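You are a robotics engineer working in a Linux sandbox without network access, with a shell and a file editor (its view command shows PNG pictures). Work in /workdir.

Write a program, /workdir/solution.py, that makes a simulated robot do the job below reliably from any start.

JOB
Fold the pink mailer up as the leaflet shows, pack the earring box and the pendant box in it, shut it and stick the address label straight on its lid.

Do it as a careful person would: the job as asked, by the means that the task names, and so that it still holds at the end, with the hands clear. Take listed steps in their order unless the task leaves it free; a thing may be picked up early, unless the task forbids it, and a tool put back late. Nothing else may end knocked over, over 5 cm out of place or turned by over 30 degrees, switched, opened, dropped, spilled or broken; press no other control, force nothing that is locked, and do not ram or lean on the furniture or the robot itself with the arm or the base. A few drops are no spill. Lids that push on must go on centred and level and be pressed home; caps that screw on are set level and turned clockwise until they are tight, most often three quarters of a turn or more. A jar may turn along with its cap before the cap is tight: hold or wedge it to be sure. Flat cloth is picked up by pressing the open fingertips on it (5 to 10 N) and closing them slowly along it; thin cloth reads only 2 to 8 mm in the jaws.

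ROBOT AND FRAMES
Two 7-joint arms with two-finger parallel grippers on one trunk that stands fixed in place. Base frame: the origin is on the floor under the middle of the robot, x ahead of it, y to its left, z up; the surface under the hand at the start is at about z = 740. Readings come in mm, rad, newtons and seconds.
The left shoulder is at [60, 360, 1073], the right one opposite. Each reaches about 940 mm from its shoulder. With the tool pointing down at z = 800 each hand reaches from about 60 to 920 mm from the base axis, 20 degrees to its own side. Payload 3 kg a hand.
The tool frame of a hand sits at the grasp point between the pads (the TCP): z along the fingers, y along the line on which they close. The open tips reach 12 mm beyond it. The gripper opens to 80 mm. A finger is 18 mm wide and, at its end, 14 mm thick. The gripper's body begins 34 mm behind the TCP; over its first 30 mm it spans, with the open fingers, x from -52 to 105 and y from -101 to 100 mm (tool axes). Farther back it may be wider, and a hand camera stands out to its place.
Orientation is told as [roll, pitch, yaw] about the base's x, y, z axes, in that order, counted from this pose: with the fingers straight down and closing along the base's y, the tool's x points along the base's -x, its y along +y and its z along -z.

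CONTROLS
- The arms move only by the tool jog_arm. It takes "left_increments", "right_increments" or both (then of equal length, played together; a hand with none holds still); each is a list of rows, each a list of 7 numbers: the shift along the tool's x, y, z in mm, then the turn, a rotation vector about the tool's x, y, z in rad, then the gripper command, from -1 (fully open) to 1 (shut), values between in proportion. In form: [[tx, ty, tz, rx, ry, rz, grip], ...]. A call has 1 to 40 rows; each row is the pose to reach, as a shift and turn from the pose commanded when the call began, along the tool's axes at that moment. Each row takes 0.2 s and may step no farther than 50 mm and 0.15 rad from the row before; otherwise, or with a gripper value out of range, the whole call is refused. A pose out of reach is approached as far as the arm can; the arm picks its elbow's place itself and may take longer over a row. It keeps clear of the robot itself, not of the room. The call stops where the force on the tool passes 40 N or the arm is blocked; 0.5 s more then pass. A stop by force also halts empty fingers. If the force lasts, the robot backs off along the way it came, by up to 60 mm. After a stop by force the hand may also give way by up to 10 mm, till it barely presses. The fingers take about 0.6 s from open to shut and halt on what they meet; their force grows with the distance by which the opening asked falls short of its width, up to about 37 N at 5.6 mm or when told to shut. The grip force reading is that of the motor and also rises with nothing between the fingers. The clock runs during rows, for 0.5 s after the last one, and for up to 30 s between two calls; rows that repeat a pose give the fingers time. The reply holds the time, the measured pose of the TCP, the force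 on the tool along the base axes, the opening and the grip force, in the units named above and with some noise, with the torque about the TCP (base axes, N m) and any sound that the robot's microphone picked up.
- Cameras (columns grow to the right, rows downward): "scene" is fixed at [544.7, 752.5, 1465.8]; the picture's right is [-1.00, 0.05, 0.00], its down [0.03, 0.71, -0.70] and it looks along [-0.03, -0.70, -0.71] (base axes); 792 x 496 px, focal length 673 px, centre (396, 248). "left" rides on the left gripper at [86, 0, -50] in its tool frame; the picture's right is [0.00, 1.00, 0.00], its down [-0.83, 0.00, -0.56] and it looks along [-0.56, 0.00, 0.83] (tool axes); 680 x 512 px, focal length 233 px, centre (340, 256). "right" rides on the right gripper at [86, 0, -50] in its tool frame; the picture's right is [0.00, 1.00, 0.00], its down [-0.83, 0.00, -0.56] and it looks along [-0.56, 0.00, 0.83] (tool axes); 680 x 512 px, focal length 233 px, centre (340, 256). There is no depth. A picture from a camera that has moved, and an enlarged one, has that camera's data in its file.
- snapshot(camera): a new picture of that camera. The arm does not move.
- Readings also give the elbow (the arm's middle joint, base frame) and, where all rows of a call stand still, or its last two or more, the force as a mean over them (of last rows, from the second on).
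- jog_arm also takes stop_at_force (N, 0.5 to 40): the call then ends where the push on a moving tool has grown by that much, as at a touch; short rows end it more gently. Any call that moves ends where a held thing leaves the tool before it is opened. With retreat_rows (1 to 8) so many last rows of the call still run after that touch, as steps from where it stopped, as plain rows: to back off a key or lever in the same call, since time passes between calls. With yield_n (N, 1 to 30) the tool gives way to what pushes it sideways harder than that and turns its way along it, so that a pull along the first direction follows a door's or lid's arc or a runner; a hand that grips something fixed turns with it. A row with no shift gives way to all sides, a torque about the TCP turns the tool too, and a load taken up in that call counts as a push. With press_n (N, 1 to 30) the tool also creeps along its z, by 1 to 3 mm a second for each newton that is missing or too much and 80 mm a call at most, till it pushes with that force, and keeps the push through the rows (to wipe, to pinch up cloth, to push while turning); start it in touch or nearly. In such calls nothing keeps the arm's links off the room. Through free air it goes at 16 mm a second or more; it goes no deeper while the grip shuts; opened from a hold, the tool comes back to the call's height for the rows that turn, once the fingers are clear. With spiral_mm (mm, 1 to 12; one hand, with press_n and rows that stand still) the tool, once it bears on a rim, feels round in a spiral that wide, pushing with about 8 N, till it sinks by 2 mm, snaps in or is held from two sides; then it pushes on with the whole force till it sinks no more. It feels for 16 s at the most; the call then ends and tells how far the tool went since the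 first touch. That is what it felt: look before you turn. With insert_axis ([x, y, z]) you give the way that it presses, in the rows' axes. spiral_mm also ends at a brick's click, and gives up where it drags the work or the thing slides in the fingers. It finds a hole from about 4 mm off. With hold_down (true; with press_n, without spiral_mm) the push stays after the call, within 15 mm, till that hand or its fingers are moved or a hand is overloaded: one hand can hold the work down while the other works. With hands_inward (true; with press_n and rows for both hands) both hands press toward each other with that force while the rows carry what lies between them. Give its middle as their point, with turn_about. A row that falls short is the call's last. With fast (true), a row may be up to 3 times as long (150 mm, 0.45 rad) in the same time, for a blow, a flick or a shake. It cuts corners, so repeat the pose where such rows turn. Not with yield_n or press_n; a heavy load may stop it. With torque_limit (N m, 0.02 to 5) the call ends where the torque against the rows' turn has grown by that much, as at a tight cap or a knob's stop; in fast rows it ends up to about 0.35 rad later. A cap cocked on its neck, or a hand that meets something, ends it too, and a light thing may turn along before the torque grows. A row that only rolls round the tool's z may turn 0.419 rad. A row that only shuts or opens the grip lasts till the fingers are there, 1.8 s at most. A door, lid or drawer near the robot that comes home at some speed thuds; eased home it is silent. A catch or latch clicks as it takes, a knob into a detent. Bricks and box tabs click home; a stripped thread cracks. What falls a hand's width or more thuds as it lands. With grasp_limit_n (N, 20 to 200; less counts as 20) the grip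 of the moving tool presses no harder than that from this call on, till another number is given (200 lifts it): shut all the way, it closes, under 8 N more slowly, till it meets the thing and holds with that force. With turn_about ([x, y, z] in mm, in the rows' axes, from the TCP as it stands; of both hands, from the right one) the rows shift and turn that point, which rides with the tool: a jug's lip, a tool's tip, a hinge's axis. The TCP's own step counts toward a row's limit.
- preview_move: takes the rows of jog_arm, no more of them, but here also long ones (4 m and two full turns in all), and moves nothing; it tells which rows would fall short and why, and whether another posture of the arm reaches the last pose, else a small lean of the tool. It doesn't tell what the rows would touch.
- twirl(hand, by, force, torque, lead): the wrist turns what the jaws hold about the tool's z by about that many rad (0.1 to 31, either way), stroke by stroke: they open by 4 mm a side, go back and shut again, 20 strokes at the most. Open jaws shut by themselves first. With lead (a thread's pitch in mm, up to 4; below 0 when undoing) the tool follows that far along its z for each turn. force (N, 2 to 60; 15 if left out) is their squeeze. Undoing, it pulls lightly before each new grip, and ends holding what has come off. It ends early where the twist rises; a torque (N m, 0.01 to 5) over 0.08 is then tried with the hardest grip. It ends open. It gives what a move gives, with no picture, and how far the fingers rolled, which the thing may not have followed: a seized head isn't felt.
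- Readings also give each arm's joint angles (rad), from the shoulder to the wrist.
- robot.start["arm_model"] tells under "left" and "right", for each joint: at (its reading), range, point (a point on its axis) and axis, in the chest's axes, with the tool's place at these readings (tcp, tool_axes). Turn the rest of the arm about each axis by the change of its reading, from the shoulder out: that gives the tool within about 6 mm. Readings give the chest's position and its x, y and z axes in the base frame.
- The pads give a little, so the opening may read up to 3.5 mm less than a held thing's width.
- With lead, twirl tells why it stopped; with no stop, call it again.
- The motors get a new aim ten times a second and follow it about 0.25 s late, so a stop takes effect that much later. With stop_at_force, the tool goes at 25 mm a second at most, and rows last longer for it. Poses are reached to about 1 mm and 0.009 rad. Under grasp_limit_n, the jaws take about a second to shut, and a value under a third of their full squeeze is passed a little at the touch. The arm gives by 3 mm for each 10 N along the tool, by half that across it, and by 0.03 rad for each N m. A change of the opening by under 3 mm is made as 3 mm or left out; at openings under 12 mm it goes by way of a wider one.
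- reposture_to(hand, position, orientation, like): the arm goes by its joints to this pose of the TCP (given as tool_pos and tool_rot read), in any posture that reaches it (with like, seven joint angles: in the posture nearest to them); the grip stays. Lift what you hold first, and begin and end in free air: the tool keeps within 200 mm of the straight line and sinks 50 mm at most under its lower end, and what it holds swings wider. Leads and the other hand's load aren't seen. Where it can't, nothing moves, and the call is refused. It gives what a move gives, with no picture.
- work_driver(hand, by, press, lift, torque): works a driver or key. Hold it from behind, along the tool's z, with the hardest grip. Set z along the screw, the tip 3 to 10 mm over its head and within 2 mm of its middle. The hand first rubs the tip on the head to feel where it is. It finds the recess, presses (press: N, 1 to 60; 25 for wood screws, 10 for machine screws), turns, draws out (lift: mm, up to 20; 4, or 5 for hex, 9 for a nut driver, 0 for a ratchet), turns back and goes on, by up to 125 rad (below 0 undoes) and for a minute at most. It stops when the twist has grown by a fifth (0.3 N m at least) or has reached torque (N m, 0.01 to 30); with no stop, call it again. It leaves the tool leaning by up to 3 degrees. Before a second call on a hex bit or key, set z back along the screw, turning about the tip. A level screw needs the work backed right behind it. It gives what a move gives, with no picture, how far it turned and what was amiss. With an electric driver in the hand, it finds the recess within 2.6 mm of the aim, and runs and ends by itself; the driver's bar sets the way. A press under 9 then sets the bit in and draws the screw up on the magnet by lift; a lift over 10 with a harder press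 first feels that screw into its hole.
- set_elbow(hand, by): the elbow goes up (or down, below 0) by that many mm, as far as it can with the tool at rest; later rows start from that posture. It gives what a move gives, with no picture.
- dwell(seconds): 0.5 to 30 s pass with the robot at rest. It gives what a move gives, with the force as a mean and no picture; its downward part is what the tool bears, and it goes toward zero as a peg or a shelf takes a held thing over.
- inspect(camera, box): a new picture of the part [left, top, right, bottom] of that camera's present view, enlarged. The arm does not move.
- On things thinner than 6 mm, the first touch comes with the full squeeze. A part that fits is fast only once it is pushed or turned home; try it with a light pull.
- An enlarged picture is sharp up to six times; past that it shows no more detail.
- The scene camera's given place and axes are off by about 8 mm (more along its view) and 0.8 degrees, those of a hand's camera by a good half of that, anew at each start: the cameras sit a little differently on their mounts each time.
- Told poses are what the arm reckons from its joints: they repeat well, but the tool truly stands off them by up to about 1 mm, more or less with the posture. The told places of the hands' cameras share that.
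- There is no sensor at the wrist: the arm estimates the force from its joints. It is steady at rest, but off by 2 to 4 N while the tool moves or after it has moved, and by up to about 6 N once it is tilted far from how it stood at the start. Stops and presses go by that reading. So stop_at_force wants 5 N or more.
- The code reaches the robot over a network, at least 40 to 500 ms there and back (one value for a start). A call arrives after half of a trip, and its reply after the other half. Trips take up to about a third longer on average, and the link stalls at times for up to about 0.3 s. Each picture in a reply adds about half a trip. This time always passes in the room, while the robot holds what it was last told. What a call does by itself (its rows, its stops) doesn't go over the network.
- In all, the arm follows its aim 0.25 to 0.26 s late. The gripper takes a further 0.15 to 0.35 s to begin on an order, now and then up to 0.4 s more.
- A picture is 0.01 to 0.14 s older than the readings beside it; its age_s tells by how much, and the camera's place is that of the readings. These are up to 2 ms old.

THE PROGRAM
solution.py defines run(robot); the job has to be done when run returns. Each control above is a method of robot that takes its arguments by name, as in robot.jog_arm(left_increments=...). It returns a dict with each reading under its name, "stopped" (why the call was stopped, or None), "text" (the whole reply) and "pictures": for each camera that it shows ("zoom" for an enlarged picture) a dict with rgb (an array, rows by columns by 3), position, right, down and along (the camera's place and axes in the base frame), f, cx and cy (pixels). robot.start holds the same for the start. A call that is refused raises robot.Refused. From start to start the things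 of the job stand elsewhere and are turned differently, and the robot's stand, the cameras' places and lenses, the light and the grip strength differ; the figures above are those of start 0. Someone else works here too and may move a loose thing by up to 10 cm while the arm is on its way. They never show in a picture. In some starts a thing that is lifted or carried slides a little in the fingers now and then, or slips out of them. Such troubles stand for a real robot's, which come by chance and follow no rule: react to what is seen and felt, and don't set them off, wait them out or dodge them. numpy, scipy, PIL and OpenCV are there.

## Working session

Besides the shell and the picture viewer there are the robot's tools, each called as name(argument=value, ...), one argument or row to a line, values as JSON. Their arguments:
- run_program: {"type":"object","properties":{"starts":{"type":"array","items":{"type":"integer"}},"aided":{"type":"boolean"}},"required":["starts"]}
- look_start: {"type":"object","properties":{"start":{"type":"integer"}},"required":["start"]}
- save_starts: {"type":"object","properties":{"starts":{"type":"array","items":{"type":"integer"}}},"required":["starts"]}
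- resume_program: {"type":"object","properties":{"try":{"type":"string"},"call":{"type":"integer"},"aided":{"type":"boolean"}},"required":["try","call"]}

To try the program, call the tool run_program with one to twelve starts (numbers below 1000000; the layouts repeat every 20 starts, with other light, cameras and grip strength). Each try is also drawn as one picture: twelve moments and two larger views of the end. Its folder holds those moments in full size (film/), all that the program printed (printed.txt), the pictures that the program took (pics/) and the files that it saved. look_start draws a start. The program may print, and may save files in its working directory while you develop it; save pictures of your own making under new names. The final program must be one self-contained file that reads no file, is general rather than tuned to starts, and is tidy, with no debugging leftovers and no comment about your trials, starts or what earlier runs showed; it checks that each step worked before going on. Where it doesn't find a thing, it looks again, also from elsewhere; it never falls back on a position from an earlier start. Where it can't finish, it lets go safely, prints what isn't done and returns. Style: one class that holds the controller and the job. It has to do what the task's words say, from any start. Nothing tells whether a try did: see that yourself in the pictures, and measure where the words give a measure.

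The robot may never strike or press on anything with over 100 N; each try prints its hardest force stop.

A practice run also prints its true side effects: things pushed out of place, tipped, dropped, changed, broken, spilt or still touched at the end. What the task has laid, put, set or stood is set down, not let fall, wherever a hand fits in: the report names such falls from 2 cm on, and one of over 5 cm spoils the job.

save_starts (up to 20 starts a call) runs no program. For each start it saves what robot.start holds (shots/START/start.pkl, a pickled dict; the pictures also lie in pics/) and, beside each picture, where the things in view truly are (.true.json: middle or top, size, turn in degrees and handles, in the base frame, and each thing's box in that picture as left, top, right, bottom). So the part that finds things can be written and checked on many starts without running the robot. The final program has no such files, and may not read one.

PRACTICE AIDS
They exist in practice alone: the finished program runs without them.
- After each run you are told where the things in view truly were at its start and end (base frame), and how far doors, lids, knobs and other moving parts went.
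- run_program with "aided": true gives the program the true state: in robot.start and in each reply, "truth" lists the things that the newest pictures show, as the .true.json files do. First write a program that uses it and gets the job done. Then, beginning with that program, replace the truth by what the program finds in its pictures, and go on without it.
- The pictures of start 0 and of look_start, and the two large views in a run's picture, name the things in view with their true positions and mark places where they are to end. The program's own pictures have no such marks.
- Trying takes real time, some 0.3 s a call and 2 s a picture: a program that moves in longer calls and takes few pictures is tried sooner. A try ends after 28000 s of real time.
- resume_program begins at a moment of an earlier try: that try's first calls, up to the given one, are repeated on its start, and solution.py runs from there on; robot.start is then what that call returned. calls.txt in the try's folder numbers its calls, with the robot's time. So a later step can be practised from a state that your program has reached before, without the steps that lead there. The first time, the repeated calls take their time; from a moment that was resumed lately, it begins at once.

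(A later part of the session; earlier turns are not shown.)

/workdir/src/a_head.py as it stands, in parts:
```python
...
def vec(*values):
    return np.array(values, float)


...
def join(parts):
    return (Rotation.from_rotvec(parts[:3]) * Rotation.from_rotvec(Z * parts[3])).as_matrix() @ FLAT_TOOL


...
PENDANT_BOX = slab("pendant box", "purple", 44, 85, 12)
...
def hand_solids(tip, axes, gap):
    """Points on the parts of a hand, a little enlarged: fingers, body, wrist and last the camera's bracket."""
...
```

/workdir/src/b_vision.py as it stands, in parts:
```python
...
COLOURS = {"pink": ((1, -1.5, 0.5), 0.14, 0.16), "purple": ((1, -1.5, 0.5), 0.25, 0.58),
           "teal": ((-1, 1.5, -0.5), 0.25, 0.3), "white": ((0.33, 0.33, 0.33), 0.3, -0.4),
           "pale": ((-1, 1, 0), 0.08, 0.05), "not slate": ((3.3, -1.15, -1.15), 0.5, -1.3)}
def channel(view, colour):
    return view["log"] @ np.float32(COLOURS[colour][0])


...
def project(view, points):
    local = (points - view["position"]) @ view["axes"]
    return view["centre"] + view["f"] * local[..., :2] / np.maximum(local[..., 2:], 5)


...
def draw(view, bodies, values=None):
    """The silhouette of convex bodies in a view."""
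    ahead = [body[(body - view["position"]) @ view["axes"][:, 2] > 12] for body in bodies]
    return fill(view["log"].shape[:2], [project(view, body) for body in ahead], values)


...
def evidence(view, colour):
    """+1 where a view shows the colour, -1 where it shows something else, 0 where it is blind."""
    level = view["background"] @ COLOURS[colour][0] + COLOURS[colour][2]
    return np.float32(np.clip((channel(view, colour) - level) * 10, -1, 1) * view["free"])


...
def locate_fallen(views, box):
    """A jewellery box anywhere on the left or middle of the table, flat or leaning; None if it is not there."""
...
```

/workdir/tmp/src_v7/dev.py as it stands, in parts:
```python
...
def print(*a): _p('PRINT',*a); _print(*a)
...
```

```bash
cd /workdir && sed -n 460,900p src/d_job.py
```

```text
    def curl_wall(self, side):
        """Bend an inner wall up so that a pad can get under its edge."""
        hand = HAND[side]
        if self.curl(side) < 17:
            at = finger_face(vec(side * 147.3, 0, 0), side * X, -Y, 2)
            self.lift_edge(hand, at, self.curl(side), 63, 2, 2.6, 3, 66)
            self.wait(4)
            self.shift(hand, vec(side * 45, 0, 10), step=8)
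            self.rise(hand, 100)
            self.look(hand, {part(side, "wall top"): 22, part(side, "inner wall"): 5})
        if self.curl(side) < 17:
            raise Trouble(f"the {hand} inner wall stays flat")

    def roll_wall(self, side, keys, v, pitch):
        hand = HAND[side]
        tip, axes, gap = roll_pose(side, *keys[0], v, pitch, out=8)
        self.follow(hand, [(tip + 70 * Z, axes, gap), (tip, axes)])
        self.follow(hand, [roll_pose(side, *keys[0], v, pitch)], step=2)
        self.follow(hand, roll_path(side, keys, v, pitch))

    def crease_left_wall(self):
        """Roll the left wall once while the back wall still lies flat, so that it stays hooked over."""
        self.go(RIGHT, (116, 26, 130), DOWN, gap=80)
        self.go(LEFT, (-200, 0, 130), DOWN, gap=0)
        self.look(LEFT)
        self.hold_down(RIGHT, 116, 26, 4, 4.5)
        self.curl_wall(-1)
        self.roll_wall(-1, ROLL, -12, 6)
        self.wait(6)
        self.follow(LEFT, roll_path(-1, ROLL[:2:-1], -12, 6))
        self.rise(LEFT, 135)
        self.rise(RIGHT)
        self.go(LEFT, (-170, 15, 140), DOWN)
        self.look(LEFT, {"left outer wall": 50, "left wall top": 55, "left inner wall": 25})
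        self.require("left outer wall", 38)

    def push_wall(self, side):
        """Push a wall that is already hooked over upright, and bring its inner wall down between the fingers."""
        hand, now = HAND[side], min(50, self.angle(part(side, "outer wall")))
        tip, axes, gap = wall_push(side, now, 54, 80, 24, out=10)
        self.follow(hand, [(tip + (side * 20, 0, 70), axes, gap), (tip + (side * 3, 0, 10), axes)])
        self.go(hand, tip, step=4)
        keys = [(54, 80, 24), (54, 52, 24), (46, 48, 19), (36, 44, 10), (30, 34, 4), (25, 28, 0)]
        self.follow(hand, [wall_push(side, a, *keys[0]) for a in span(now - 2, 90, 3)])
        self.follow(hand, [wall_push(side, 90, *key) for first, last in zip(keys, keys[1:])
                           for key in np.linspace(first, last, 6)[1:]])

    def squeeze_wall(self, side, v):
        """Squeeze a rolled wall low down till its tabs are over their slots, and press them in with the palm.

        Leaning the hand outward lifts an inner wall whose edge is wedged on the floor.
        """
        hand = HAND[side]
        for lean in (0, 4, 8, 12):
            self.go(hand, (side * 72, v, 22), DOWN, gap=28, step=2)
            self.follow(hand, [(vec(side * (85 - gap / 2), v, 22), turn(Y, side * lean * (28 - gap) / 18) @ DOWN, gap)
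                               for gap in span(25, 10, 3)])
            self.grip(hand, 0)
            self.wait(1 + lean / 2)
            self.go(hand, (side * 80, v, 21), DOWN, step=1)
            self.press(hand, (side * 80, v, 15))
            self.grip(hand, 26)
            self.press(hand, (side * 80, v, 10))
            if self.clicks:
                self.rise(hand, 150)
                self.mailer.update({part(side, name): 90 for name in WALL_PARTS})
                return
        raise Trouble("the tabs do not click")

    def take_back_ear(self, grip):
        """Pinch the right back ear; returns the back wall's angle to the table and the ear's to the wall."""
        self.go(LEFT, (-240, 30, 160))
        self.go(RIGHT, (130, 110, 135), DOWN, gap=30)
        self.look(RIGHT)
        wall, ear = max(0, self.angle("back wall") + self.angle("base")), self.angle("right back ear")
        self.follow(RIGHT, [back_ear_pinch(grip, wall, ear, 60)])
        self.follow(RIGHT, [back_ear_pinch(grip, wall, ear)], step=12)
        self.pinch(RIGHT)
        return wall, ear

    def crease_back_wall(self):
        """Give the back wall's crease a first bend; the lid's weight then tips the base up."""
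        wall, ear = self.take_back_ear(EAR_TIP)
        self.follow(RIGHT, [back_ear_pinch(EAR_TIP, a, ear) for a in span(wall, 60, 2)])
        self.wait(5)
        self.follow(RIGHT, [back_ear_pinch(EAR_TIP, a, ear) for a in span(60, 2, 4)])
        self.grip(RIGHT, 30)
        self.follow(RIGHT, [back_ear_pinch(EAR_TIP, 2, ear, 70)], step=15)
        self.go(RIGHT, (130, 70, 150), DOWN)
        self.look(RIGHT, {"base": -25, "back wall": 25})
        self.require("back wall", 15)

    def lock_left_wall(self):
        """Raise the back wall by its right ear, and hold it while the left wall is rolled over both ears."""
        wall, ear = self.take_back_ear(EAR_TOP)
        free = max(wall, min(50, self.angle("back wall")))
        self.haul(RIGHT, [back_ear_pinch(EAR_TOP, a, ear) for a in np.linspace(wall, free, 20)], self.RAISE_PLACE)
        self.follow(RIGHT, [back_ear_pinch(EAR_TOP, a, np.interp(a, [40, 75], [ear, 48])) for a in span(free, 90, 2.5)])
        self.mailer.pop("base", None)
        self.go(LEFT, (-170, -10, 140), gap=80)
        self.look(LEFT, {"back wall": 90, "right back ear": 48})
        self.require("back wall", 80)
        self.push_wall(-1)
        self.squeeze_wall(-1, -8)
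        self.grip(RIGHT, 30)
        self.follow(RIGHT, [back_ear_pinch(EAR_TOP, 90, 48, 60)], step=10)

    def hold_left_wall(self):
        if self.gap[LEFT] == 0:
            return
        self.park(-1)
        self.go(LEFT, (-150, -30, 130), DOWN)
        self.look(LEFT)
        self.go(LEFT, (-79.7, -38, 100), turn(X, 15) @ DOWN, gap=30)
        self.go(LEFT, (-79.7, -46, 68))
        self.go(LEFT, (-79.7, -38, 38), step=8)
        self.pinch(LEFT, 9.5)
        self.go(LEFT, (-79.7, -38, 35.5), step=1)

    def carry(self, place, roll=0):
        """Slide the mailer to a place by its left wall, and keep hold of that."""
        self.hold_left_wall()
        axes = turn(X, 15) @ DOWN
        if self.way_to(place) > 8:
            self.haul(LEFT, [(vec(-79.7, -38, 38), axes)] * int(self.way_to(place) / 5 + 2), place)
        self.go(LEFT, (-79.7, -38, 35.5), turn(Y, roll) @ axes, step=1)

    def refold_back_ear(self):
        self.go(RIGHT, (190, -20, 150), DOWN, gap=80)
        self.look(RIGHT, {"right back ear": 65})
        self.carry(self.ROLL_PLACE, roll=1)
        self.go(RIGHT, (190, -20, 150), DOWN)
        self.look(RIGHT)
        now = self.angle("right back ear")
        tip, axes, gap = back_ear_push(now, 6)
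        self.follow(RIGHT, [(tip + (25, -20, 50), axes, gap), (tip + (20, 0, 0), axes)])
        self.go(RIGHT, tip, step=5)
        self.follow(RIGHT, [back_ear_push(a) for a in span(now + 5, 145, 5)])
        self.wait(6)
        self.follow(RIGHT, [back_ear_push(a) for a in span(145, 65, 10)])
        self.shift(RIGHT, vec(30, -10, 60))
        self.go(RIGHT, (190, -20, 150), DOWN)
        self.look(RIGHT, {"right back ear": 86})
        self.require("right back ear", 78)

    def lock_right_wall(self):
        self.carry(self.ROLL_PLACE, roll=1)
        self.go(RIGHT, (200, 0, 130), DOWN, gap=0)
        self.look(RIGHT, {part(1, name): self.angle(part(1, name)) for name in WALL_PARTS if self.failures})
        if self.angle("right outer wall") < 25:
            self.curl_wall(1)
            self.roll_wall(1, [(0, 28, 50), *ROLL[1:]], -5, 0)
        else:
            self.push_wall(1)
        self.squeeze_wall(1, -5)
        self.mailer.update({part(side, name): 90 for side in HAND for name in ("front ear", "back ear")})

    def set_square(self):
        self.go(RIGHT, (280, -40, 200), DOWN)
        self.carry(self.PACK_PLACE)
        self.grip(LEFT, 30)
        self.rise(LEFT, 130)
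        self.go(LEFT, (-120, -70, 130), DOWN, gap=80)
        self.look(LEFT, {"front wall": 90, "back wall": 90, "lid": 0})

    # ---- packing

    def pick(self, box, state, v, z, lift=88):
        """Lift a jewellery box by its long sides, with the fingertips so far behind its middle and up."""
        self.go(LEFT, (0, v, z + 21), step=8)
        self.go(LEFT, (0, v, z), step=3)
        self.grip(LEFT, 0, grasp_limit_n=20)
        self.taken_from[LEFT] = state, self.tip(LEFT), DOWN
        self.require_held(box)
        self.shift(LEFT, 12 * Z, step=4)
        self.go(LEFT, (0, v, lift), step=20)
        self.require_held(box)

    def require_held(self, box):
        if abs(self.reading["left_finger_gap"] - box["width"]) > 5:
            if self.reading["left_finger_gap"] < 10:
                del self.taken_from[LEFT]
            raise Trouble(f"the {box['name']} is not between the fingers")

    def pick_off_board(self, box):
        state = self.close_in(LEFT, box, BOARD_HEIGHT + BOX_LID_HEIGHT,
                              [(520, 320, 200), (620, 300, 260), (450, 400, 260)],
                              [[(vec(0, -6, 110), DOWN, box["width"] + 24)], [(vec(0, -6, 55), None)]], z=5)
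        floor = BOARD_HEIGHT if state["z"] - TABLE - BOX_LID_HEIGHT > BOARD_HEIGHT / 2 else 0
        self.pick(box, state, -6, floor + 7)

    def find_fallen(self, box):
        """Look down from several sides for a box that got away."""
        self.work_on(self.mailer)
        self.rise(LEFT, 250)
        views = []
        for u, v, yaw in ((-250, -20, 0), (0, -30, 0), (70, 0, -90), (-70, 30, 60)):
            self.go(LEFT, (u - 20 * self.failures, v, 250), turn(Z, yaw) @ DOWN, gap=80, step=45)
            views.append(self.view(LEFT))
        state = locate_fallen(views, box)
        if state is None:
            raise Trouble(f"the {box['name']} is not found")
        return state

    def pick_fallen(self, box, state, v, z, lift=88):
        self.work_on(state)
        self.follow(LEFT, [(vec(0, v, 250), DOWN, box["width"] + 20), (vec(0, v, z + 60), DOWN)])
        self.pick(box, state, v, z, lift)

    def lay_flat(self, box, state):
        """Stand a leaning box on its low end before the tray, and lay it down by letting it turn in the fingers."""
        high, pitch, half = np.sign(state["base"]), abs(state["base"]), box["length"] / 2
        self.pick_fallen(box, state, high * 12 * cos(pitch), state["z"] - TABLE + 12 * sin(pitch) - 9, lift=130)
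        self.work_on(self.mailer)
        pads = [(half + 12) * heading(a) + BOX_LID_HEIGHT * heading(a + 90) for a in span(pitch, 10, 3)]
        arc = [(vec(0, high * (along - half) - 115, up - 9), DOWN) for along, up in pads]
        self.follow(LEFT, [(vec(*arc[0][0][:2], z), DOWN) for z in (130, arc[0][0][2] + 15)], step=20)
        self.require_held(box)
        self.follow(LEFT, arc, step=3)
        self.grip(LEFT, box["width"] + 20, grasp_limit_n=200)
        del self.taken_from[LEFT]

    def put_in(self, box, u):
        """Bring the held box over the front wall and set it down so far right of the tray's middle."""
        ahead = -self.taken_from[LEFT][1][1]
        self.work_on(self.mailer)
        ways = [[(-190, -60)], [(-150, -100), (u, -100), (u, -2 - ahead)]]
        for hovers in ways if self.tip(LEFT)[0] < -150 else [ways[1][1:]]:
            self.follow(LEFT, [(vec(*hover, 88), DOWN) for hover in hovers], step=20)
            self.require_held(box)
            self.look(LEFT)
        held = self.find(LEFT, box, self.state_at(self.tip(LEFT) + (0, ahead, 5)), 20, z=5, base=10, roll=10)
        self.require_held(box)
        if held is not None:
            ahead = (self.local(held) - self.tip(LEFT))[1]
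        v = min(1, 2 - ahead)
        self.go(LEFT, (u, v, 84), DOWN, step=10)
        self.go(LEFT, (u, v, 35), step=8)
        self.go(LEFT, (u, v, 22), step=2)
        self.grip(LEFT, box["width"] + 3, grasp_limit_n=200)
        del self.taken_from[LEFT]
        self.go(LEFT, (u, v, 80), step=15)

    def lies_inside(self, state):
        return state is not None and (np.abs(self.local(state)) < (65, 45, 38)).all()

    def pack(self, box):
        """Put a box in the tray, beside the other one; after a failure, from wherever it has come to lie."""
        u = 25 if not self.packed else np.clip(self.packed[0] - 49 * np.sign(self.packed[0]), -32, 32)
        lying = self.find_fallen(box) if self.failures else None
        if lying and abs(lying["base"]) > 30:
            self.lay_flat(box, lying)
            lying = self.find_fallen(box)
        if not self.lies_inside(lying):
            if lying:
                self.pick_fallen(box, lying, -18, max(7, lying["z"] - TABLE - 5))
            else:
                self.pick_off_board(box)
            self.put_in(box, u)
            self.go(LEFT, (u, -10, 110), DOWN, gap=80)
            lying = self.find(LEFT, box, self.state_at((u, 2, 3 + BOX_LID_HEIGHT)), 80)
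        self.follow(LEFT, [(vec(u - 20, -50, max(130, self.tip(LEFT)[2])), DOWN), (vec(-190, -60, 130), None)])
        if not self.lies_inside(lying):
            raise Trouble(f"the {box['name']} is not seen in the mailer")
        self.packed.append(self.local(lying)[0])

    # ---- shutting

    def fold_wing(self, side):
        hand = HAND[side]
        tip, axes, gap = wing_push(side, 0)
        self.follow(hand, [(tip + (side * 50, 20, 65), axes, gap), (tip + 12 * Y, axes)])
        self.go(hand, tip, step=3)
        self.follow(hand, [wing_push(side, a) for a in span(5, 161, 5)])
        self.wait(6)
        self.follow(hand, [wing_push(side, a) for a in span(150, 80, 10)])
        self.shift(hand, vec(side * 80, 0, 60))

    def check_flaps(self, side):
        """Look down on the upright lid, so that its wings stand out against the table."""
        self.go(LEFT, (-230, -10, 200), SIDE_VIEW, gap=80)
        self.go(RIGHT, (0, 10, 260), DOWN, gap=80)
        self.look(RIGHT, {part(side, "lid wing"): 92, "tuck flap": 58})
        self.require(part(side, "lid wing"), 84)

    def fold_tuck_and_wing(self):
        for side in HAND:
            self.park(side)
        self.go(LEFT, (-170, -60, 130), DOWN)
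        self.look(LEFT)
        self.follow(LEFT, [(vec(-230, -10, 210), DOWN), (*lid_corner_pinch(70), 30)])
        self.follow(LEFT, [lid_corner_pinch()], step=10)
        self.pinch(LEFT)
        tip, axes, gap = tuck_push(0)
        self.follow(RIGHT, [(vec(260, 60, 260), axes, gap), (tip + (0, 15, 50), axes), (tip + 12 * Y, axes)])
        self.go(RIGHT, tip, step=3)
        self.follow(RIGHT, [tuck_push(a) for a in span(4, 116, 4)])
        self.wait(6)
        self.follow(RIGHT, [tuck_push(a) for a in span(110, 50, 8)])
        self.go(RIGHT, (200, 60, 260))
        self.fold_wing(1)
        self.go(RIGHT, (200, 10, 260), DOWN)
        self.grip(LEFT, 30)
        self.follow(LEFT, [lid_corner_pinch(70)], step=15)
        self.check_flaps(1)
        self.require("tuck flap", 48)

    def fold_left_wing(self):
        self.go(RIGHT, (20, -30, 260), tool(-Z, X), gap=40)
        self.go(LEFT, (-230, -10, 200), SIDE_VIEW)
        self.look(LEFT, {"tuck flap": 58})
        tuck = self.angle("tuck flap") - 2
        self.follow(RIGHT, [tuck_pinch(tuck, 60)])
        self.follow(RIGHT, [tuck_pinch(tuck)], step=10)
        self.pinch(RIGHT)
        self.shift(RIGHT, -3 * Z, step=1)
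        self.fold_wing(-1)
        self.shift(RIGHT, 3 * Z, step=1)
        self.grip(RIGHT, 40)
        self.follow(RIGHT, [tuck_pinch(tuck, 50)], step=10)
        self.go(RIGHT, (20, -30, 260), tool(-Z, X))
        self.check_flaps(-1)

    def swing_lid(self):
        """Straddle the lid's front crease, fold the tuck flap under and lead it in behind the front wall.

        On a half-shut lid the push on the flap is level, so the left hand backs the tray up.
        """
        lid = max(0, self.angle("lid")) if self.failures else 0     # it stands upright till it is first swung
        tuck = self.angle("tuck flap")
        lean, tucked = min(lid, 35), min(lid + 6, 56)
        tip, axes, gap = lid_straddle(lid, tuck - 15, lean)
        self.follow(RIGHT, [(tip + 40 * upright(lean), axes, gap), (tip, axes)], step=20)
        backing = [(tip, turn(X, -33) @ tool(-Z, Y)) for tip in vec((-160, 130, 200), (-20, 120, 120), (-20, 74, 44))]
        if lid > 40:
            self.follow(LEFT, backing)
            self.go(LEFT, (-20, 64, 44), step=3)
        self.follow(RIGHT, [lid_straddle(np.interp(a, [60, 80], [lid, tucked]), a, lean)
                            for a in span(tuck - 12, 90, 3.3)]
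                    + [lid_straddle(tucked, *key) for key in np.linspace((90, lean), (115, tucked - 33), 10)[1:]]
                    + [lid_straddle(a, 115, a - 33) for a in span(tucked + 2, 68, 2)])
        if lid > 40:
            self.follow(LEFT, backing[::-1])
        self.follow(RIGHT, [lid_straddle(a, 115, lean, True) for a, lean in np.linspace((68, 35), (72, 0), 10)]
                    + [lid_straddle(a, 115, 0, True) for a in span(72, 91, 1.5)])
        self.wait(3)
        self.rise(RIGHT, 90)

    def shut_lid(self):
        self.go(LEFT, (-230, -10, 200), SIDE_VIEW, gap=80)
        self.go(RIGHT, (0, 0, 260), tool(-Z, X))
        if self.angle("lid") < 70:
            self.look(LEFT, {"tuck flap": 58})
            self.swing_lid()
        self.mailer.update({"lid": 90, "tuck flap": 92, "left lid wing": 92, "right lid wing": 92})
        self.go(RIGHT, (0, -35, 105), gap=0)
        self.go(RIGHT, (0, -35, 67), step=6)
        self.go(RIGHT, (0, -35, 57), step=1)
        self.rise(RIGHT, 200)
        self.park(1)
        self.go(LEFT, (-170, -20, 110), SIDE_VIEW, gap=80)
        self.look(LEFT, {"lid": 90})
        self.require("lid", 86)
        self.go(LEFT, (-200, 0, 250), DOWN)
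        self.park(-1)

    # ---- the label

    def peel_label(self):
        """Pinch the end of the label that stands out of the feeder and draw it up and off."""
        pinch = vec(-8, -27, FEEDER_HEIGHT + 7)
        outside = pinch + 70 * LABEL_AWAY
        state = self.close_in(RIGHT, LABEL, FEEDER_HEIGHT, [(520, -320, 240), (600, -300, 280), (450, -400, 280)],
                              [[(vec(0, 30, 170), DOWN, 80)],
                               [(outside + 60 * Z, LABEL_AXES, 40), (outside - 8 * Z, LABEL_AXES)]])
        self.go(RIGHT, pinch, LABEL_AXES, step=8)
        self.grip(RIGHT, 0)
        self.taken_from[RIGHT] = state, pinch + 30 * Z, LABEL_AXES
        self.shift(RIGHT, vec(0, 8, 56), step=2)
        self.shift(RIGHT, 30 * Z, step=5)

    def label_slip(self):
        """How the label lies in the right hand's pinch, as the left camera sees it."""
        tip, axes = self.measured(RIGHT)
        axes = axes @ LABEL_AXES.T @ LABEL_TILT
        for aside in (0, 25, -50):
            self.shift(LEFT, aside * X)
            view = seen_in(self.view(LEFT), tip + axes @ LABEL_HOLD, axes)
            slip = locate(view, LOOSE_LABEL, dict(x=0, y=0, z=0, yaw=0), 25, base=3)
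            if slip:
                return slip
        del self.taken_from[RIGHT]
        raise Trouble("the label is not seen in the hand")

    def stick_label(self):
        """Touch the label's free end to the lid, bend it down, pin it with the left hand and let go of it."""
        self.work_on(self.mailer)
        self.go(LEFT, (-60, 130, 230), tool(-Z, Y), gap=80, step=45)
        if RIGHT not in self.taken_from:
            self.peel_label()
        self.work_on(self.mailer)
        self.go(LEFT, (LABEL_PLACE, 90, 200))
        self.look(LEFT)
        self.follow(RIGHT, [(vec(LABEL_PLACE - 8, -7, z), LABEL_AXES) for z in (170, 130)], step=20)
        self.look(LEFT)
        slip = self.label_slip()
        path = [label_pinch(vec(LABEL_PLACE - 8, v, z), slip)
                for v, z in ((-7, 125), (-7, 112), (-15, 102), (-20.5, 93), (-24, 85), (-25.5, 79.5))]
        self.follow(RIGHT, path, step=2)
        axes = turn(X, -26) @ tool(-Z, Y)
        self.follow(LEFT, [(vec(LABEL_PLACE, 80, 150), axes, 0), (vec(LABEL_PLACE, 60, 130), axes),
                           (vec(LABEL_PLACE, 23, 74), axes)])
        self.press(LEFT, (LABEL_PLACE, 23, 62.5))
        self.follow(RIGHT, [(self.tip(RIGHT) + (0, 3.2, 3.8), None, 16)] * 3)
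        del self.taken_from[RIGHT]
        self.shift(RIGHT, vec(-8, -28, 0), step=1.5)
        self.shift(RIGHT, vec(-10, -20, 15), step=5)
        self.go(RIGHT, (0, -120, 200))
        self.go(LEFT, (LABEL_PLACE, 23, 80), step=5)
        self.go(LEFT, (-100, 100, 170))
        self.go(RIGHT, (150, -60, 240))
        self.park(1)

    def press_label(self):
        self.go(LEFT, (LABEL_PLACE, 40, 170), tool(-Z, Y), gap=80)
        self.look(LEFT)
        for v in (12, -4, -18, -31):
            self.go(LEFT, (LABEL_PLACE, v, 80), tool(-Z, Y), gap=0)
            self.go(LEFT, (LABEL_PLACE, v, 67), step=5)
            self.press(LEFT, (LABEL_PLACE, v, 58))
            self.go(LEFT, (LABEL_PLACE, v, 80), step=8)
        self.go(LEFT, (LABEL_PLACE, 40, 170), gap=80)
        self.look(LEFT)
        label = self.find(LEFT, LOOSE_LABEL, self.state_at((LABEL_PLACE, 0, LID_HEIGHT)), 40)
        self.park(-1)
        if label is None or abs(label["yaw"] - self.mailer["yaw"]) > 8:
            raise Trouble("the label is not seen straight on the lid")


def run(robot):
    Job(robot).run()
```

resume_program(
  try="096_start2012",
  call=363,
  aided=true,
)

```text
start 2012: the program ran to its end; ended at 759 s after 39 calls; force stops 1, the hardest at 40 N; side effects: order pendant is still touched; order pendant was dropped, not set down; pendant box was let fall 8 cm into its place; picture: runs/106_start2012/film.png
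truly, at the start (base frame, mm): pink mailer middle [473.0, -28.0, 741.0], turned -69.0 degrees; earring box middle [534.0, 352.0, 760.0], turned -114.0 degrees; pink mailer inside top [477.0, -26.0, 743.0], turned -69.0 degrees; pendant box middle [635.0, 307.0, 760.0], turned -114.0 degrees; address label middle [558.0, -312.0, 815.0], turned -65.0 degrees; label feeder middle [597.0, -294.0, 777.0], turned -65.0 degrees; pink mailer left inner wall middle [408.0, 141.0, 741.0], turned to 0.0 degrees (shut 90.0, open 0.0); pink mailer left back ear middle [513.0, 99.0, 741.0], turned to 0.0 degrees (shut 90.0, open 0.0); pink mailer left wall top middle [420.0, 110.0, 741.0], turned to 0.0 degrees (shut 90.0, open 0.0); pink mailer left lid wing middle [595.0, 121.0, 741.0], turned to 0.0 degrees (shut 90.0, open 0.0); pink mailer right inner wall middle [538.0, -197.0, 741.0], turned to 0.0 degrees (shut 90.0, open 0.0); pink mailer left outer wall middle [432.0, 79.0, 741.0], turned to -0.0 degrees (shut 90.0, open 0.0); pink mailer right wall top middle [526.0, -166.0, 741.0], turned to 0.0 degrees (shut 90.0, open 0.0); order board middle [589.0, 328.0, 745.0], turned -114.0 degrees; pink mailer right back ear middle [588.0, -94.0, 741.0], turned to 0.0 degrees (shut 90.0, open 0.0); pink mailer right outer wall middle [514.0, -134.0, 741.0], turned to -0.0 degrees (shut 90.0, open 0.0)
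truly, at the end (base frame, mm): pink mailer middle [520.0, 31.0, 741.0], turned -90.0 degrees; earring box middle [534.0, 352.0, 760.0], turned -114.0 degrees; pink mailer inside top [524.0, 31.0, 743.0], turned -90.0 degrees; pendant box middle [517.0, 253.0, 749.0], turned -97.0 degrees; address label middle [558.0, -312.0, 815.0], turned -65.0 degrees; order board middle [589.0, 328.0, 745.0], turned -114.0 degrees; pink mailer left outer wall middle [519.0, 115.0, 772.0], turned to 89.5 degrees (shut 90.0, open 0.0); pink mailer left wall top middle [519.0, 112.0, 802.0], turned to 90.7 degrees (shut 90.0, open 0.0); pink mailer left inner wall middle [519.0, 108.0, 772.0], turned to 88.7 degrees (shut 90.0, open 0.0); pink mailer left lid wing middle [574.0, 126.0, 855.0], turned to 0.2 degrees (shut 90.0, open 0.0); pink mailer back wall middle [574.0, 32.0, 772.0], turned to 89.3 degrees (shut 90.0, open 0.0); pink mailer front wall middle [465.0, 31.0, 772.0], turned to 89.2 degrees (shut 90.0, open 0.0); pink mailer lid middle [575.0, 32.0, 855.0], turned to 0.3 degrees (shut 90.0, open 0.0); pink mailer right wall top middle [520.0, -49.0, 803.0], turned to 88.8 degrees (shut 90.0, open 0.0); pink mailer right lid wing middle [575.0, -63.0, 855.0], turned to 0.3 degrees (shut 90.0, open 0.0); pink mailer right outer wall middle [520.0, -52.0, 772.0], turned to 89.5 degrees (shut 90.0, open 0.0)
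truly, parts that move: pink mailer left inner wall turns from 90 (shut) to 0 (open) degrees: 0 at the start, 0 to 108.4 on the way, 88.7 at the end; pink mailer left back ear turns from 90 (shut) to 0 (open) degrees: 0 at the start, 0 to 150 on the way, 89.5 at the end; pink mailer left wall top turns from 90 (shut) to 0 (open) degrees: 0 at the start, -0.1 to 98.5 on the way, 90.7 at the end; pink mailer left lid wing turns from 90 (shut) to 0 (open) degrees: 0 at the start, 0 to 0.2 on the way, 0.2 at the end; pink mailer right inner wall turns from 90 (shut) to 0 (open) degrees: 0 at the start, 0 to 107.4 on the way, 90.5 at the end; pink mailer left outer wall turns from 90 (shut) to 0 (open) degrees: -0 at the start, -0 to 90.4 on the way, 89.5 at the end; pink mailer right wall top turns from 90 (shut) to 0 (open) degrees: 0 at the start, -0.1 to 98.9 on the way, 88.8 at the end; pink mailer right back ear turns from 90 (shut) to 0 (open) degrees: 0 at the start, 0 to 142.7 on the way, 89.5 at the end
```

```bash
cd /workdir && ./lv 106_2012 '.' 260 | tail -50
```

```text
 F#367 close_in:931,pick_off_board:1239,drops:1606,exp:1619 pendant box [635.7 306.4 -114.4 23. 0. ] err [0.7 -0.6 -0.4]
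 m#368 close_in:938,pick_off_board:1239,drops:1606,exp:1619 l[0. -6. 110.] e[-0.9 0. 0.2] a0.7 F[0 -1 -1] g68.0 oF[-1 0 -1] q4:0.91 
 F#370 close_in:939,pick_off_board:1239,drops:1606,exp:1619 pendant box [635.4 306.1 -114.5 21.3 0. ] err [0.4 -0.9 -0.5]
 m#371 close_in:938,pick_off_board:1239,drops:1606,exp:1619 l[-0. -6. 55.] e[-0.8 -0. 0. ] a0.6 F[1 0 -1] g68.0 oF[-1 1 -1] q4:0.92 
 F#373 close_in:939,pick_off_board:1239,drops:1606,exp:1619 pendant box [635.3 306.2 -114.5 22.1 0. ] err [0.3 -0.8 -0.5]
 m#374 pick:1223,pick_off_board:1243,drops:1606,exp:1619 l[0. -6. 39.] e[-0. 0.1 -0.4] a0.7 F[0 0 -1] g68.0 oF[-1 1 -1] q4:0.93 
 m#375 pick:1224,pick_off_board:1243,drops:1606,exp:1619 l[0. -6. 18.] e[-0.2 -0.5 -0.1] a0.6 F[0 0 -1] g68.0 oF[-1 1 -1] q4:0.94 
 m#376 pick:1225,pick_off_board:1243,drops:1606,exp:1619 l[0. -6. 18.] e[-0.2 -0.5 -0.1] a0.7 F[0 0 -1] g42.5 oF[-1 1 -2] q4:0.94 
 m#377 pick:1228,pick_off_board:1243,drops:1606,exp:1619 l[0. -6. 30.] e[0. -0.5 -0.4] a0.7 F[-1 0 -2] g42.5 oF[-1 1 -2] q4:0.94 
 m#379 settle:787,pick:1229,pick_off_board:1243,drops:1606,exp:1619 l[0. -6. 88.] e[0. 0.5 0. ] a0.5 F[0 -1 0] g42.5 oF[-1 1 -2] q4:0.91 
 m#379 pick:1229,pick_off_board:1243,drops:1606,exp:1619 l[0. -6. 88.] e[0. 0.5 0. ] a0.5 F[0 -1 0] g42.5 oF[-1 1 -2] q4:0.91 
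DROP -225 -10 379
 m#380 drops:1610,exp:1619 l[-225. -16. 88.] e[-0.3 0.2 -0.8] a0.5 F[0 0 -1] g42.5 oF[-1 1 -2] q4:0.50 
 m#381 drops:1610,exp:1619 l[-225. -16. 88.] e[-0.5 0.3 -0.9] a0.5 F[0 0 -1] g48.4 oF[-1 1 -2] q4:0.50 
 m#383 find_fallen:1248,_log_ff:1598,drops:1613,exp:1619 l[-225. -16. 96.] e[-0.2 0.3 -0.6] a0.6 F[1 0 -1] g48.4 oF[-1 1 -2] q4:0.49 
 m#384 find_fallen:1248,_log_ff:1598,drops:1613,exp:1619 l[-225. -16. 250.] e[0.5 -0.2 -1.5] a0.6 F[0 1 -1] g48.4 oF[-1 2 -1] q4:0.57 
 m#385 find_fallen:1251,_log_ff:1598,drops:1613,exp:1619 l[-270. -20. 250.] e[0.3 -0.7 -0.9] a0.5 F[0 0 -1] g79.9 oF[0 2 -1] q4:0.53 
 m#389 settle:787,find_fallen:1251,_log_ff:1598,drops:1613,exp:1619 l[-20. -30. 250.] e[-0.4 0.1 0. ] a0.4 F[0 0 -1] g79.9 oF[0 2 -1] q4:0.82 
 m#389 find_fallen:1251,_log_ff:1598,drops:1613,exp:1619 l[-20. -30. 250.] e[-0.4 0.1 0. ] a0.4 F[0 0 -1] g79.9 oF[0 2 -1] q4:0.82 
 m#392 find_fallen:1251,_log_ff:1598,drops:1613,exp:1619 l[50. 0. 250.] e[-0.1 -0.1 0.1] a0.4 F[0 0 0] g79.9 oF[0 3 -2] q4:1.07 
 m#395 find_fallen:1251,_log_ff:1598,drops:1613,exp:1619 l[-90. 30. 250.] e[-0.5 0.8 0.4] a0.3 F[-1 0 1] g79.9 oF[0 2 -1] q7:0.55 
 FALLEN#397 (array([-226.3, 10.5, 7. ]), array([-196. , 73.7, 21.7])) true [-225.3 -10.9 9. ] -92.0 0 True
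 m#398 pick_fallen:1260,lay_flat:1266,drops:1615,exp:1619 l[-0. 3.4 69.5] e[-0.5 -0.8 0.9] a0.2 F[0 0 -1] g64.1 oF[-2 -1 0] q4:0.59 
 m#400 settle:787,pick:1223,pick_fallen:1261,lay_flat:1266,drops:1615,exp:1619 l[-0. 3.4 30.5] e[0.6 0.1 -0.3] a0.2 F[1 -1 0] g64.1 oF[-2 -1 0] q4:0.60 
 m#400 pick:1223,pick_fallen:1261,lay_flat:1266,drops:1615,exp:1619 l[-0. 3.4 30.5] e[0.6 0.1 -0.3] a0.2 F[1 -1 0] g64.1 oF[-2 -1 0] q4:0.60 
 m#401 pick:1224,pick_fallen:1261,lay_flat:1266,drops:1615,exp:1619 l[-0. 3.4 9.5] e[-0.3 0.4 7.4] a0.7 F[3 1 19] g64.3 oF[-2 -1 0] q4:0.63 
 m#402 pick:1225,pick_fallen:1261,lay_flat:1266,drops:1615,exp:1619 l[-0. 3.4 9.5] e[-0.7 0. 7.8] a0.2 F[5 1 20] g0.0 oF[-2 -2 0] q4:0.62 
Traceback (most recent call last):
 File "solution.py", line 1572, in run
 try: exp(j) if 'exp' in globals() else j.run()
 ~~~^^^
 File "solution.py", line 1619, in exp
 drops(s,PENDANT_BOX,[(-225,-10),(-150,-95),(25,-88),(25,-75),(25,-62),(25,-48),(25,-35),(25,-22)])
 ~~~~~^^^^^^^^^^^^^^^^^^^^^^^^^^^^^^^^^^^^^^^^^^^^^^^^^^^^^^^^^^^^^^^^^^^^^^^^^^^^^^^^^^^^^^^^^^^^^
 File "solution.py", line 1615, in drops
 s.lay_flat(box,lying); lying=s.find_fallen(box)
 ~~~~~~~~~~^^^^^^^^^^^
 File "solution.py", line 1266, in lay_flat
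 self.pick_fallen(box, state, high * 12 * cos(pitch), state["z"] - TABLE + 12 * sin(pitch) - 9, lift=130)
 ~~~~~~~~~~~~~~~~^^^^^^^^^^^^^^^^^^^^^^^^^^^^^^^^^^^^^^^^^^^^^^^^^^^^^^^^^^^^^^^^^^^^^^^^^^^^^^^^^^^^^^^^
 File "solution.py", line 1261, in pick_fallen
 self.pick(box, state, v, z, lift)
 ~~~~~~~~~^^^^^^^^^^^^^^^^^^^^^^^^
 File "solution.py", line 1227, in pick
 self.require_held(box)
 ~~~~~~~~~~~~~~~~~^^^^^
 File "solution.py", line 1236, in require_held
 raise Trouble(f"the {box['name']} is not between the fingers")
<run_path>.Trouble: the pendant box is not between the fingers
mounts {'left': array([0.5, 2.9, -0.6, 0.3, -0.4, 0.1]), 'right': array([-2.3, 0.8, -3. , 0.2, 0.3, -0.1])} t=759
```

```bash
cd /workdir && ls runs/106_start2012 runs/106_start2012/pics | head -60; ls tmp/*.py; cat tmp/pics.py
```

```text
runs/106_start2012:
calls.txt
film
film.png
log.txt
pics
printed.txt
solution.py
states.pkl
view0367.pkl
view0370.pkl
view0373.pkl
view0387.pkl
view0391.pkl
view0394.pkl
view0397.pkl

runs/106_start2012/pics:
413_left.json
413_left.png
417_left.json
417_left.png
420_left.json
420_left.png
423_left.json
423_left.png
438_left.json
438_left.png
442_left.json
442_left.png
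445_left.json
445_left.png
448_left.json
448_left.png
tmp/final_v1.py
tmp/final_v2.py
tmp/final_v3.py
tmp/hand.py
tmp/lay.py
tmp/mont.py
tmp/ortho.py
tmp/pics.py
tmp/sheet.py
tmp/x_label.py
import sys
from PIL import Image,ImageDraw
fs=sys.argv[1:]; W,H=453,341
S=Image.new('RGB',(3*W,((len(fs)+2)//3)*H))
for i,f in enumerate(fs):
    r,s,n=f.split(':'); im=Image.open(f'runs/{r}_start{s}/pics/{n}.png').convert('RGB').resize((W,H))
    ImageDraw.Draw(im).text((4,4),f,fill='yellow'); S.paste(im,((i%3)*W,(i//3)*H))
S.save('tmp/p.png')
```

```bash
cd /workdir && python3 tmp/pics.py 106:2012:438_left 106:2012:442_left 106:2012:445_left 106:2012:448_left
```

```text
(no output)
```

View /workdir/tmp/p.png

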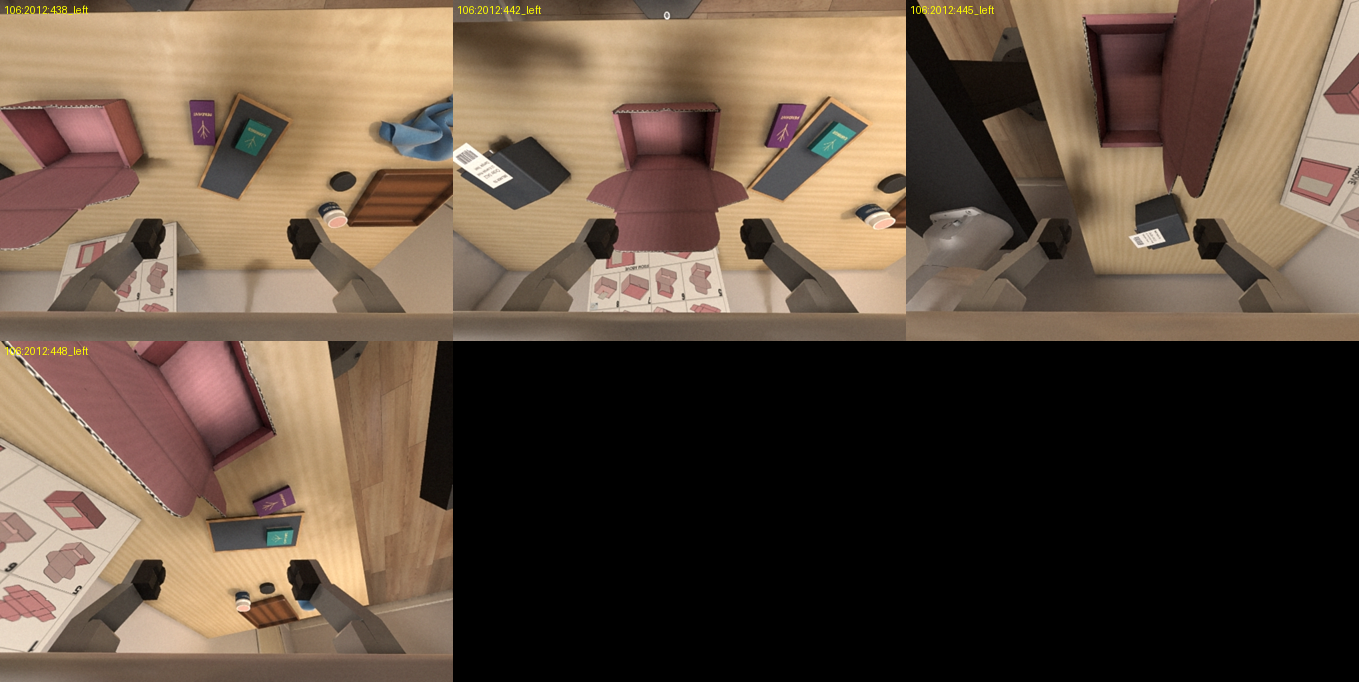

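```bash
cd /workdir && cat > tmp/off.py <<'EOF'
import pickle,glob,numpy as np,cv2
exec(''.join(open(f).read() for f in sorted(glob.glob('/workdir/src/[a-d]_*.py'))))
np.set_printoptions(suppress=True,precision=1,linewidth=200)
def load(f):
    d=pickle.load(open(f,'rb')); v=dict(d['view']); rgb=cv2.imdecode(d['jpg'],1); v['rgb']=rgb
    v['log']=np.log(np.float32(rgb)+8); hand=v['camera']
    hands=[b for h,(p,g) in d['hands'].items() for b in hand_solids(*p,g)[:5 if h==hand else 7]]
    v['free']=np.pad(1-draw(v,hands)[4:-4,4:-4],4); v['truth']=d['truth']; v['where']=d['where']; v['mailer']=d['mailer']
    return v
EOF
cat > /tmp/t1.py <<'EOF'
exec(open('/workdir/tmp/off.py').read())
vs=[load(f'/workdir/runs/106_start2012/view{n:04d}.pkl') for n in (387,391,394,397)]
box=PENDANT_BOX
print(vs[0]['truth']['pendant box'])
ims=[]
for v in vs:
    e=evidence(v,'purple'); ims.append(np.uint8((e+1)*127))
cv2.imwrite('/workdir/tmp/p.png',np.vstack([np.hstack(ims[:2]),np.hstack(ims[2:])]))
print(locate_fallen(vs,box))
v=vs[0]; c=channel(v,'purple'); print(v['background']@COLOURS['purple'][0]); 
p=project(v,vec(517,253,758)); print(p, c[int(p[1])-30:int(p[1])+30:6,int(p[0])-20:int(p[0])+20:4].round(2)*10)
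EOF
python3 /tmp/t1.py
```

```text
{'name': 'pendant box', 'centre': [509.0, 256.0, 749.0], 'size': [44.0, 85.0, 18.0], 'yaw': -92.0, 'tilt': 0, 'foot_top_z': [740.0, 758.0]}
{'x': np.float64(530.4388233768015), 'y': np.float64(257.0468871089787), 'z': np.float64(747.0163536489044), 'yaw': np.float64(-196.04286706634124), 'base': np.float64(73.71012886265785), 'roll': np.float64(21.68448848019602)}
0.14009928703308105
[302.7 193.6] [[0.3 6.5 7.1 7.3 7.4 7.  7.2 8.2 7.9 7.4]
 [0.4 4.1 6.2 2.6 2.8 4.3 2.9 4.4 5.4 6.9]
 [0.3 3.  6.9 7.6 7.2 7.2 7.1 6.7 6.4 7.1]
 [0.5 1.4 7.3 7.4 7.9 7.6 7.2 8.  7.8 7.9]
 [0.3 0.8 7.3 7.8 7.4 6.8 5.6 8.  8.2 7.4]
 [0.3 0.4 6.9 7.8 7.7 4.9 3.2 4.1 8.  8.2]
 [0.3 0.4 7.1 7.2 5.8 6.9 2.4 7.7 4.9 8.2]
 [0.6 0.2 5.2 8.5 8.4 6.3 3.4 4.6 8.6 8.5]
 [0.4 0.5 3.2 7.9 8.1 8.3 7.6 8.4 8.6 8.7]
 [0.5 0.3 0.8 4.  4.1 4.6 4.9 5.3 6.7 6.8]]
```

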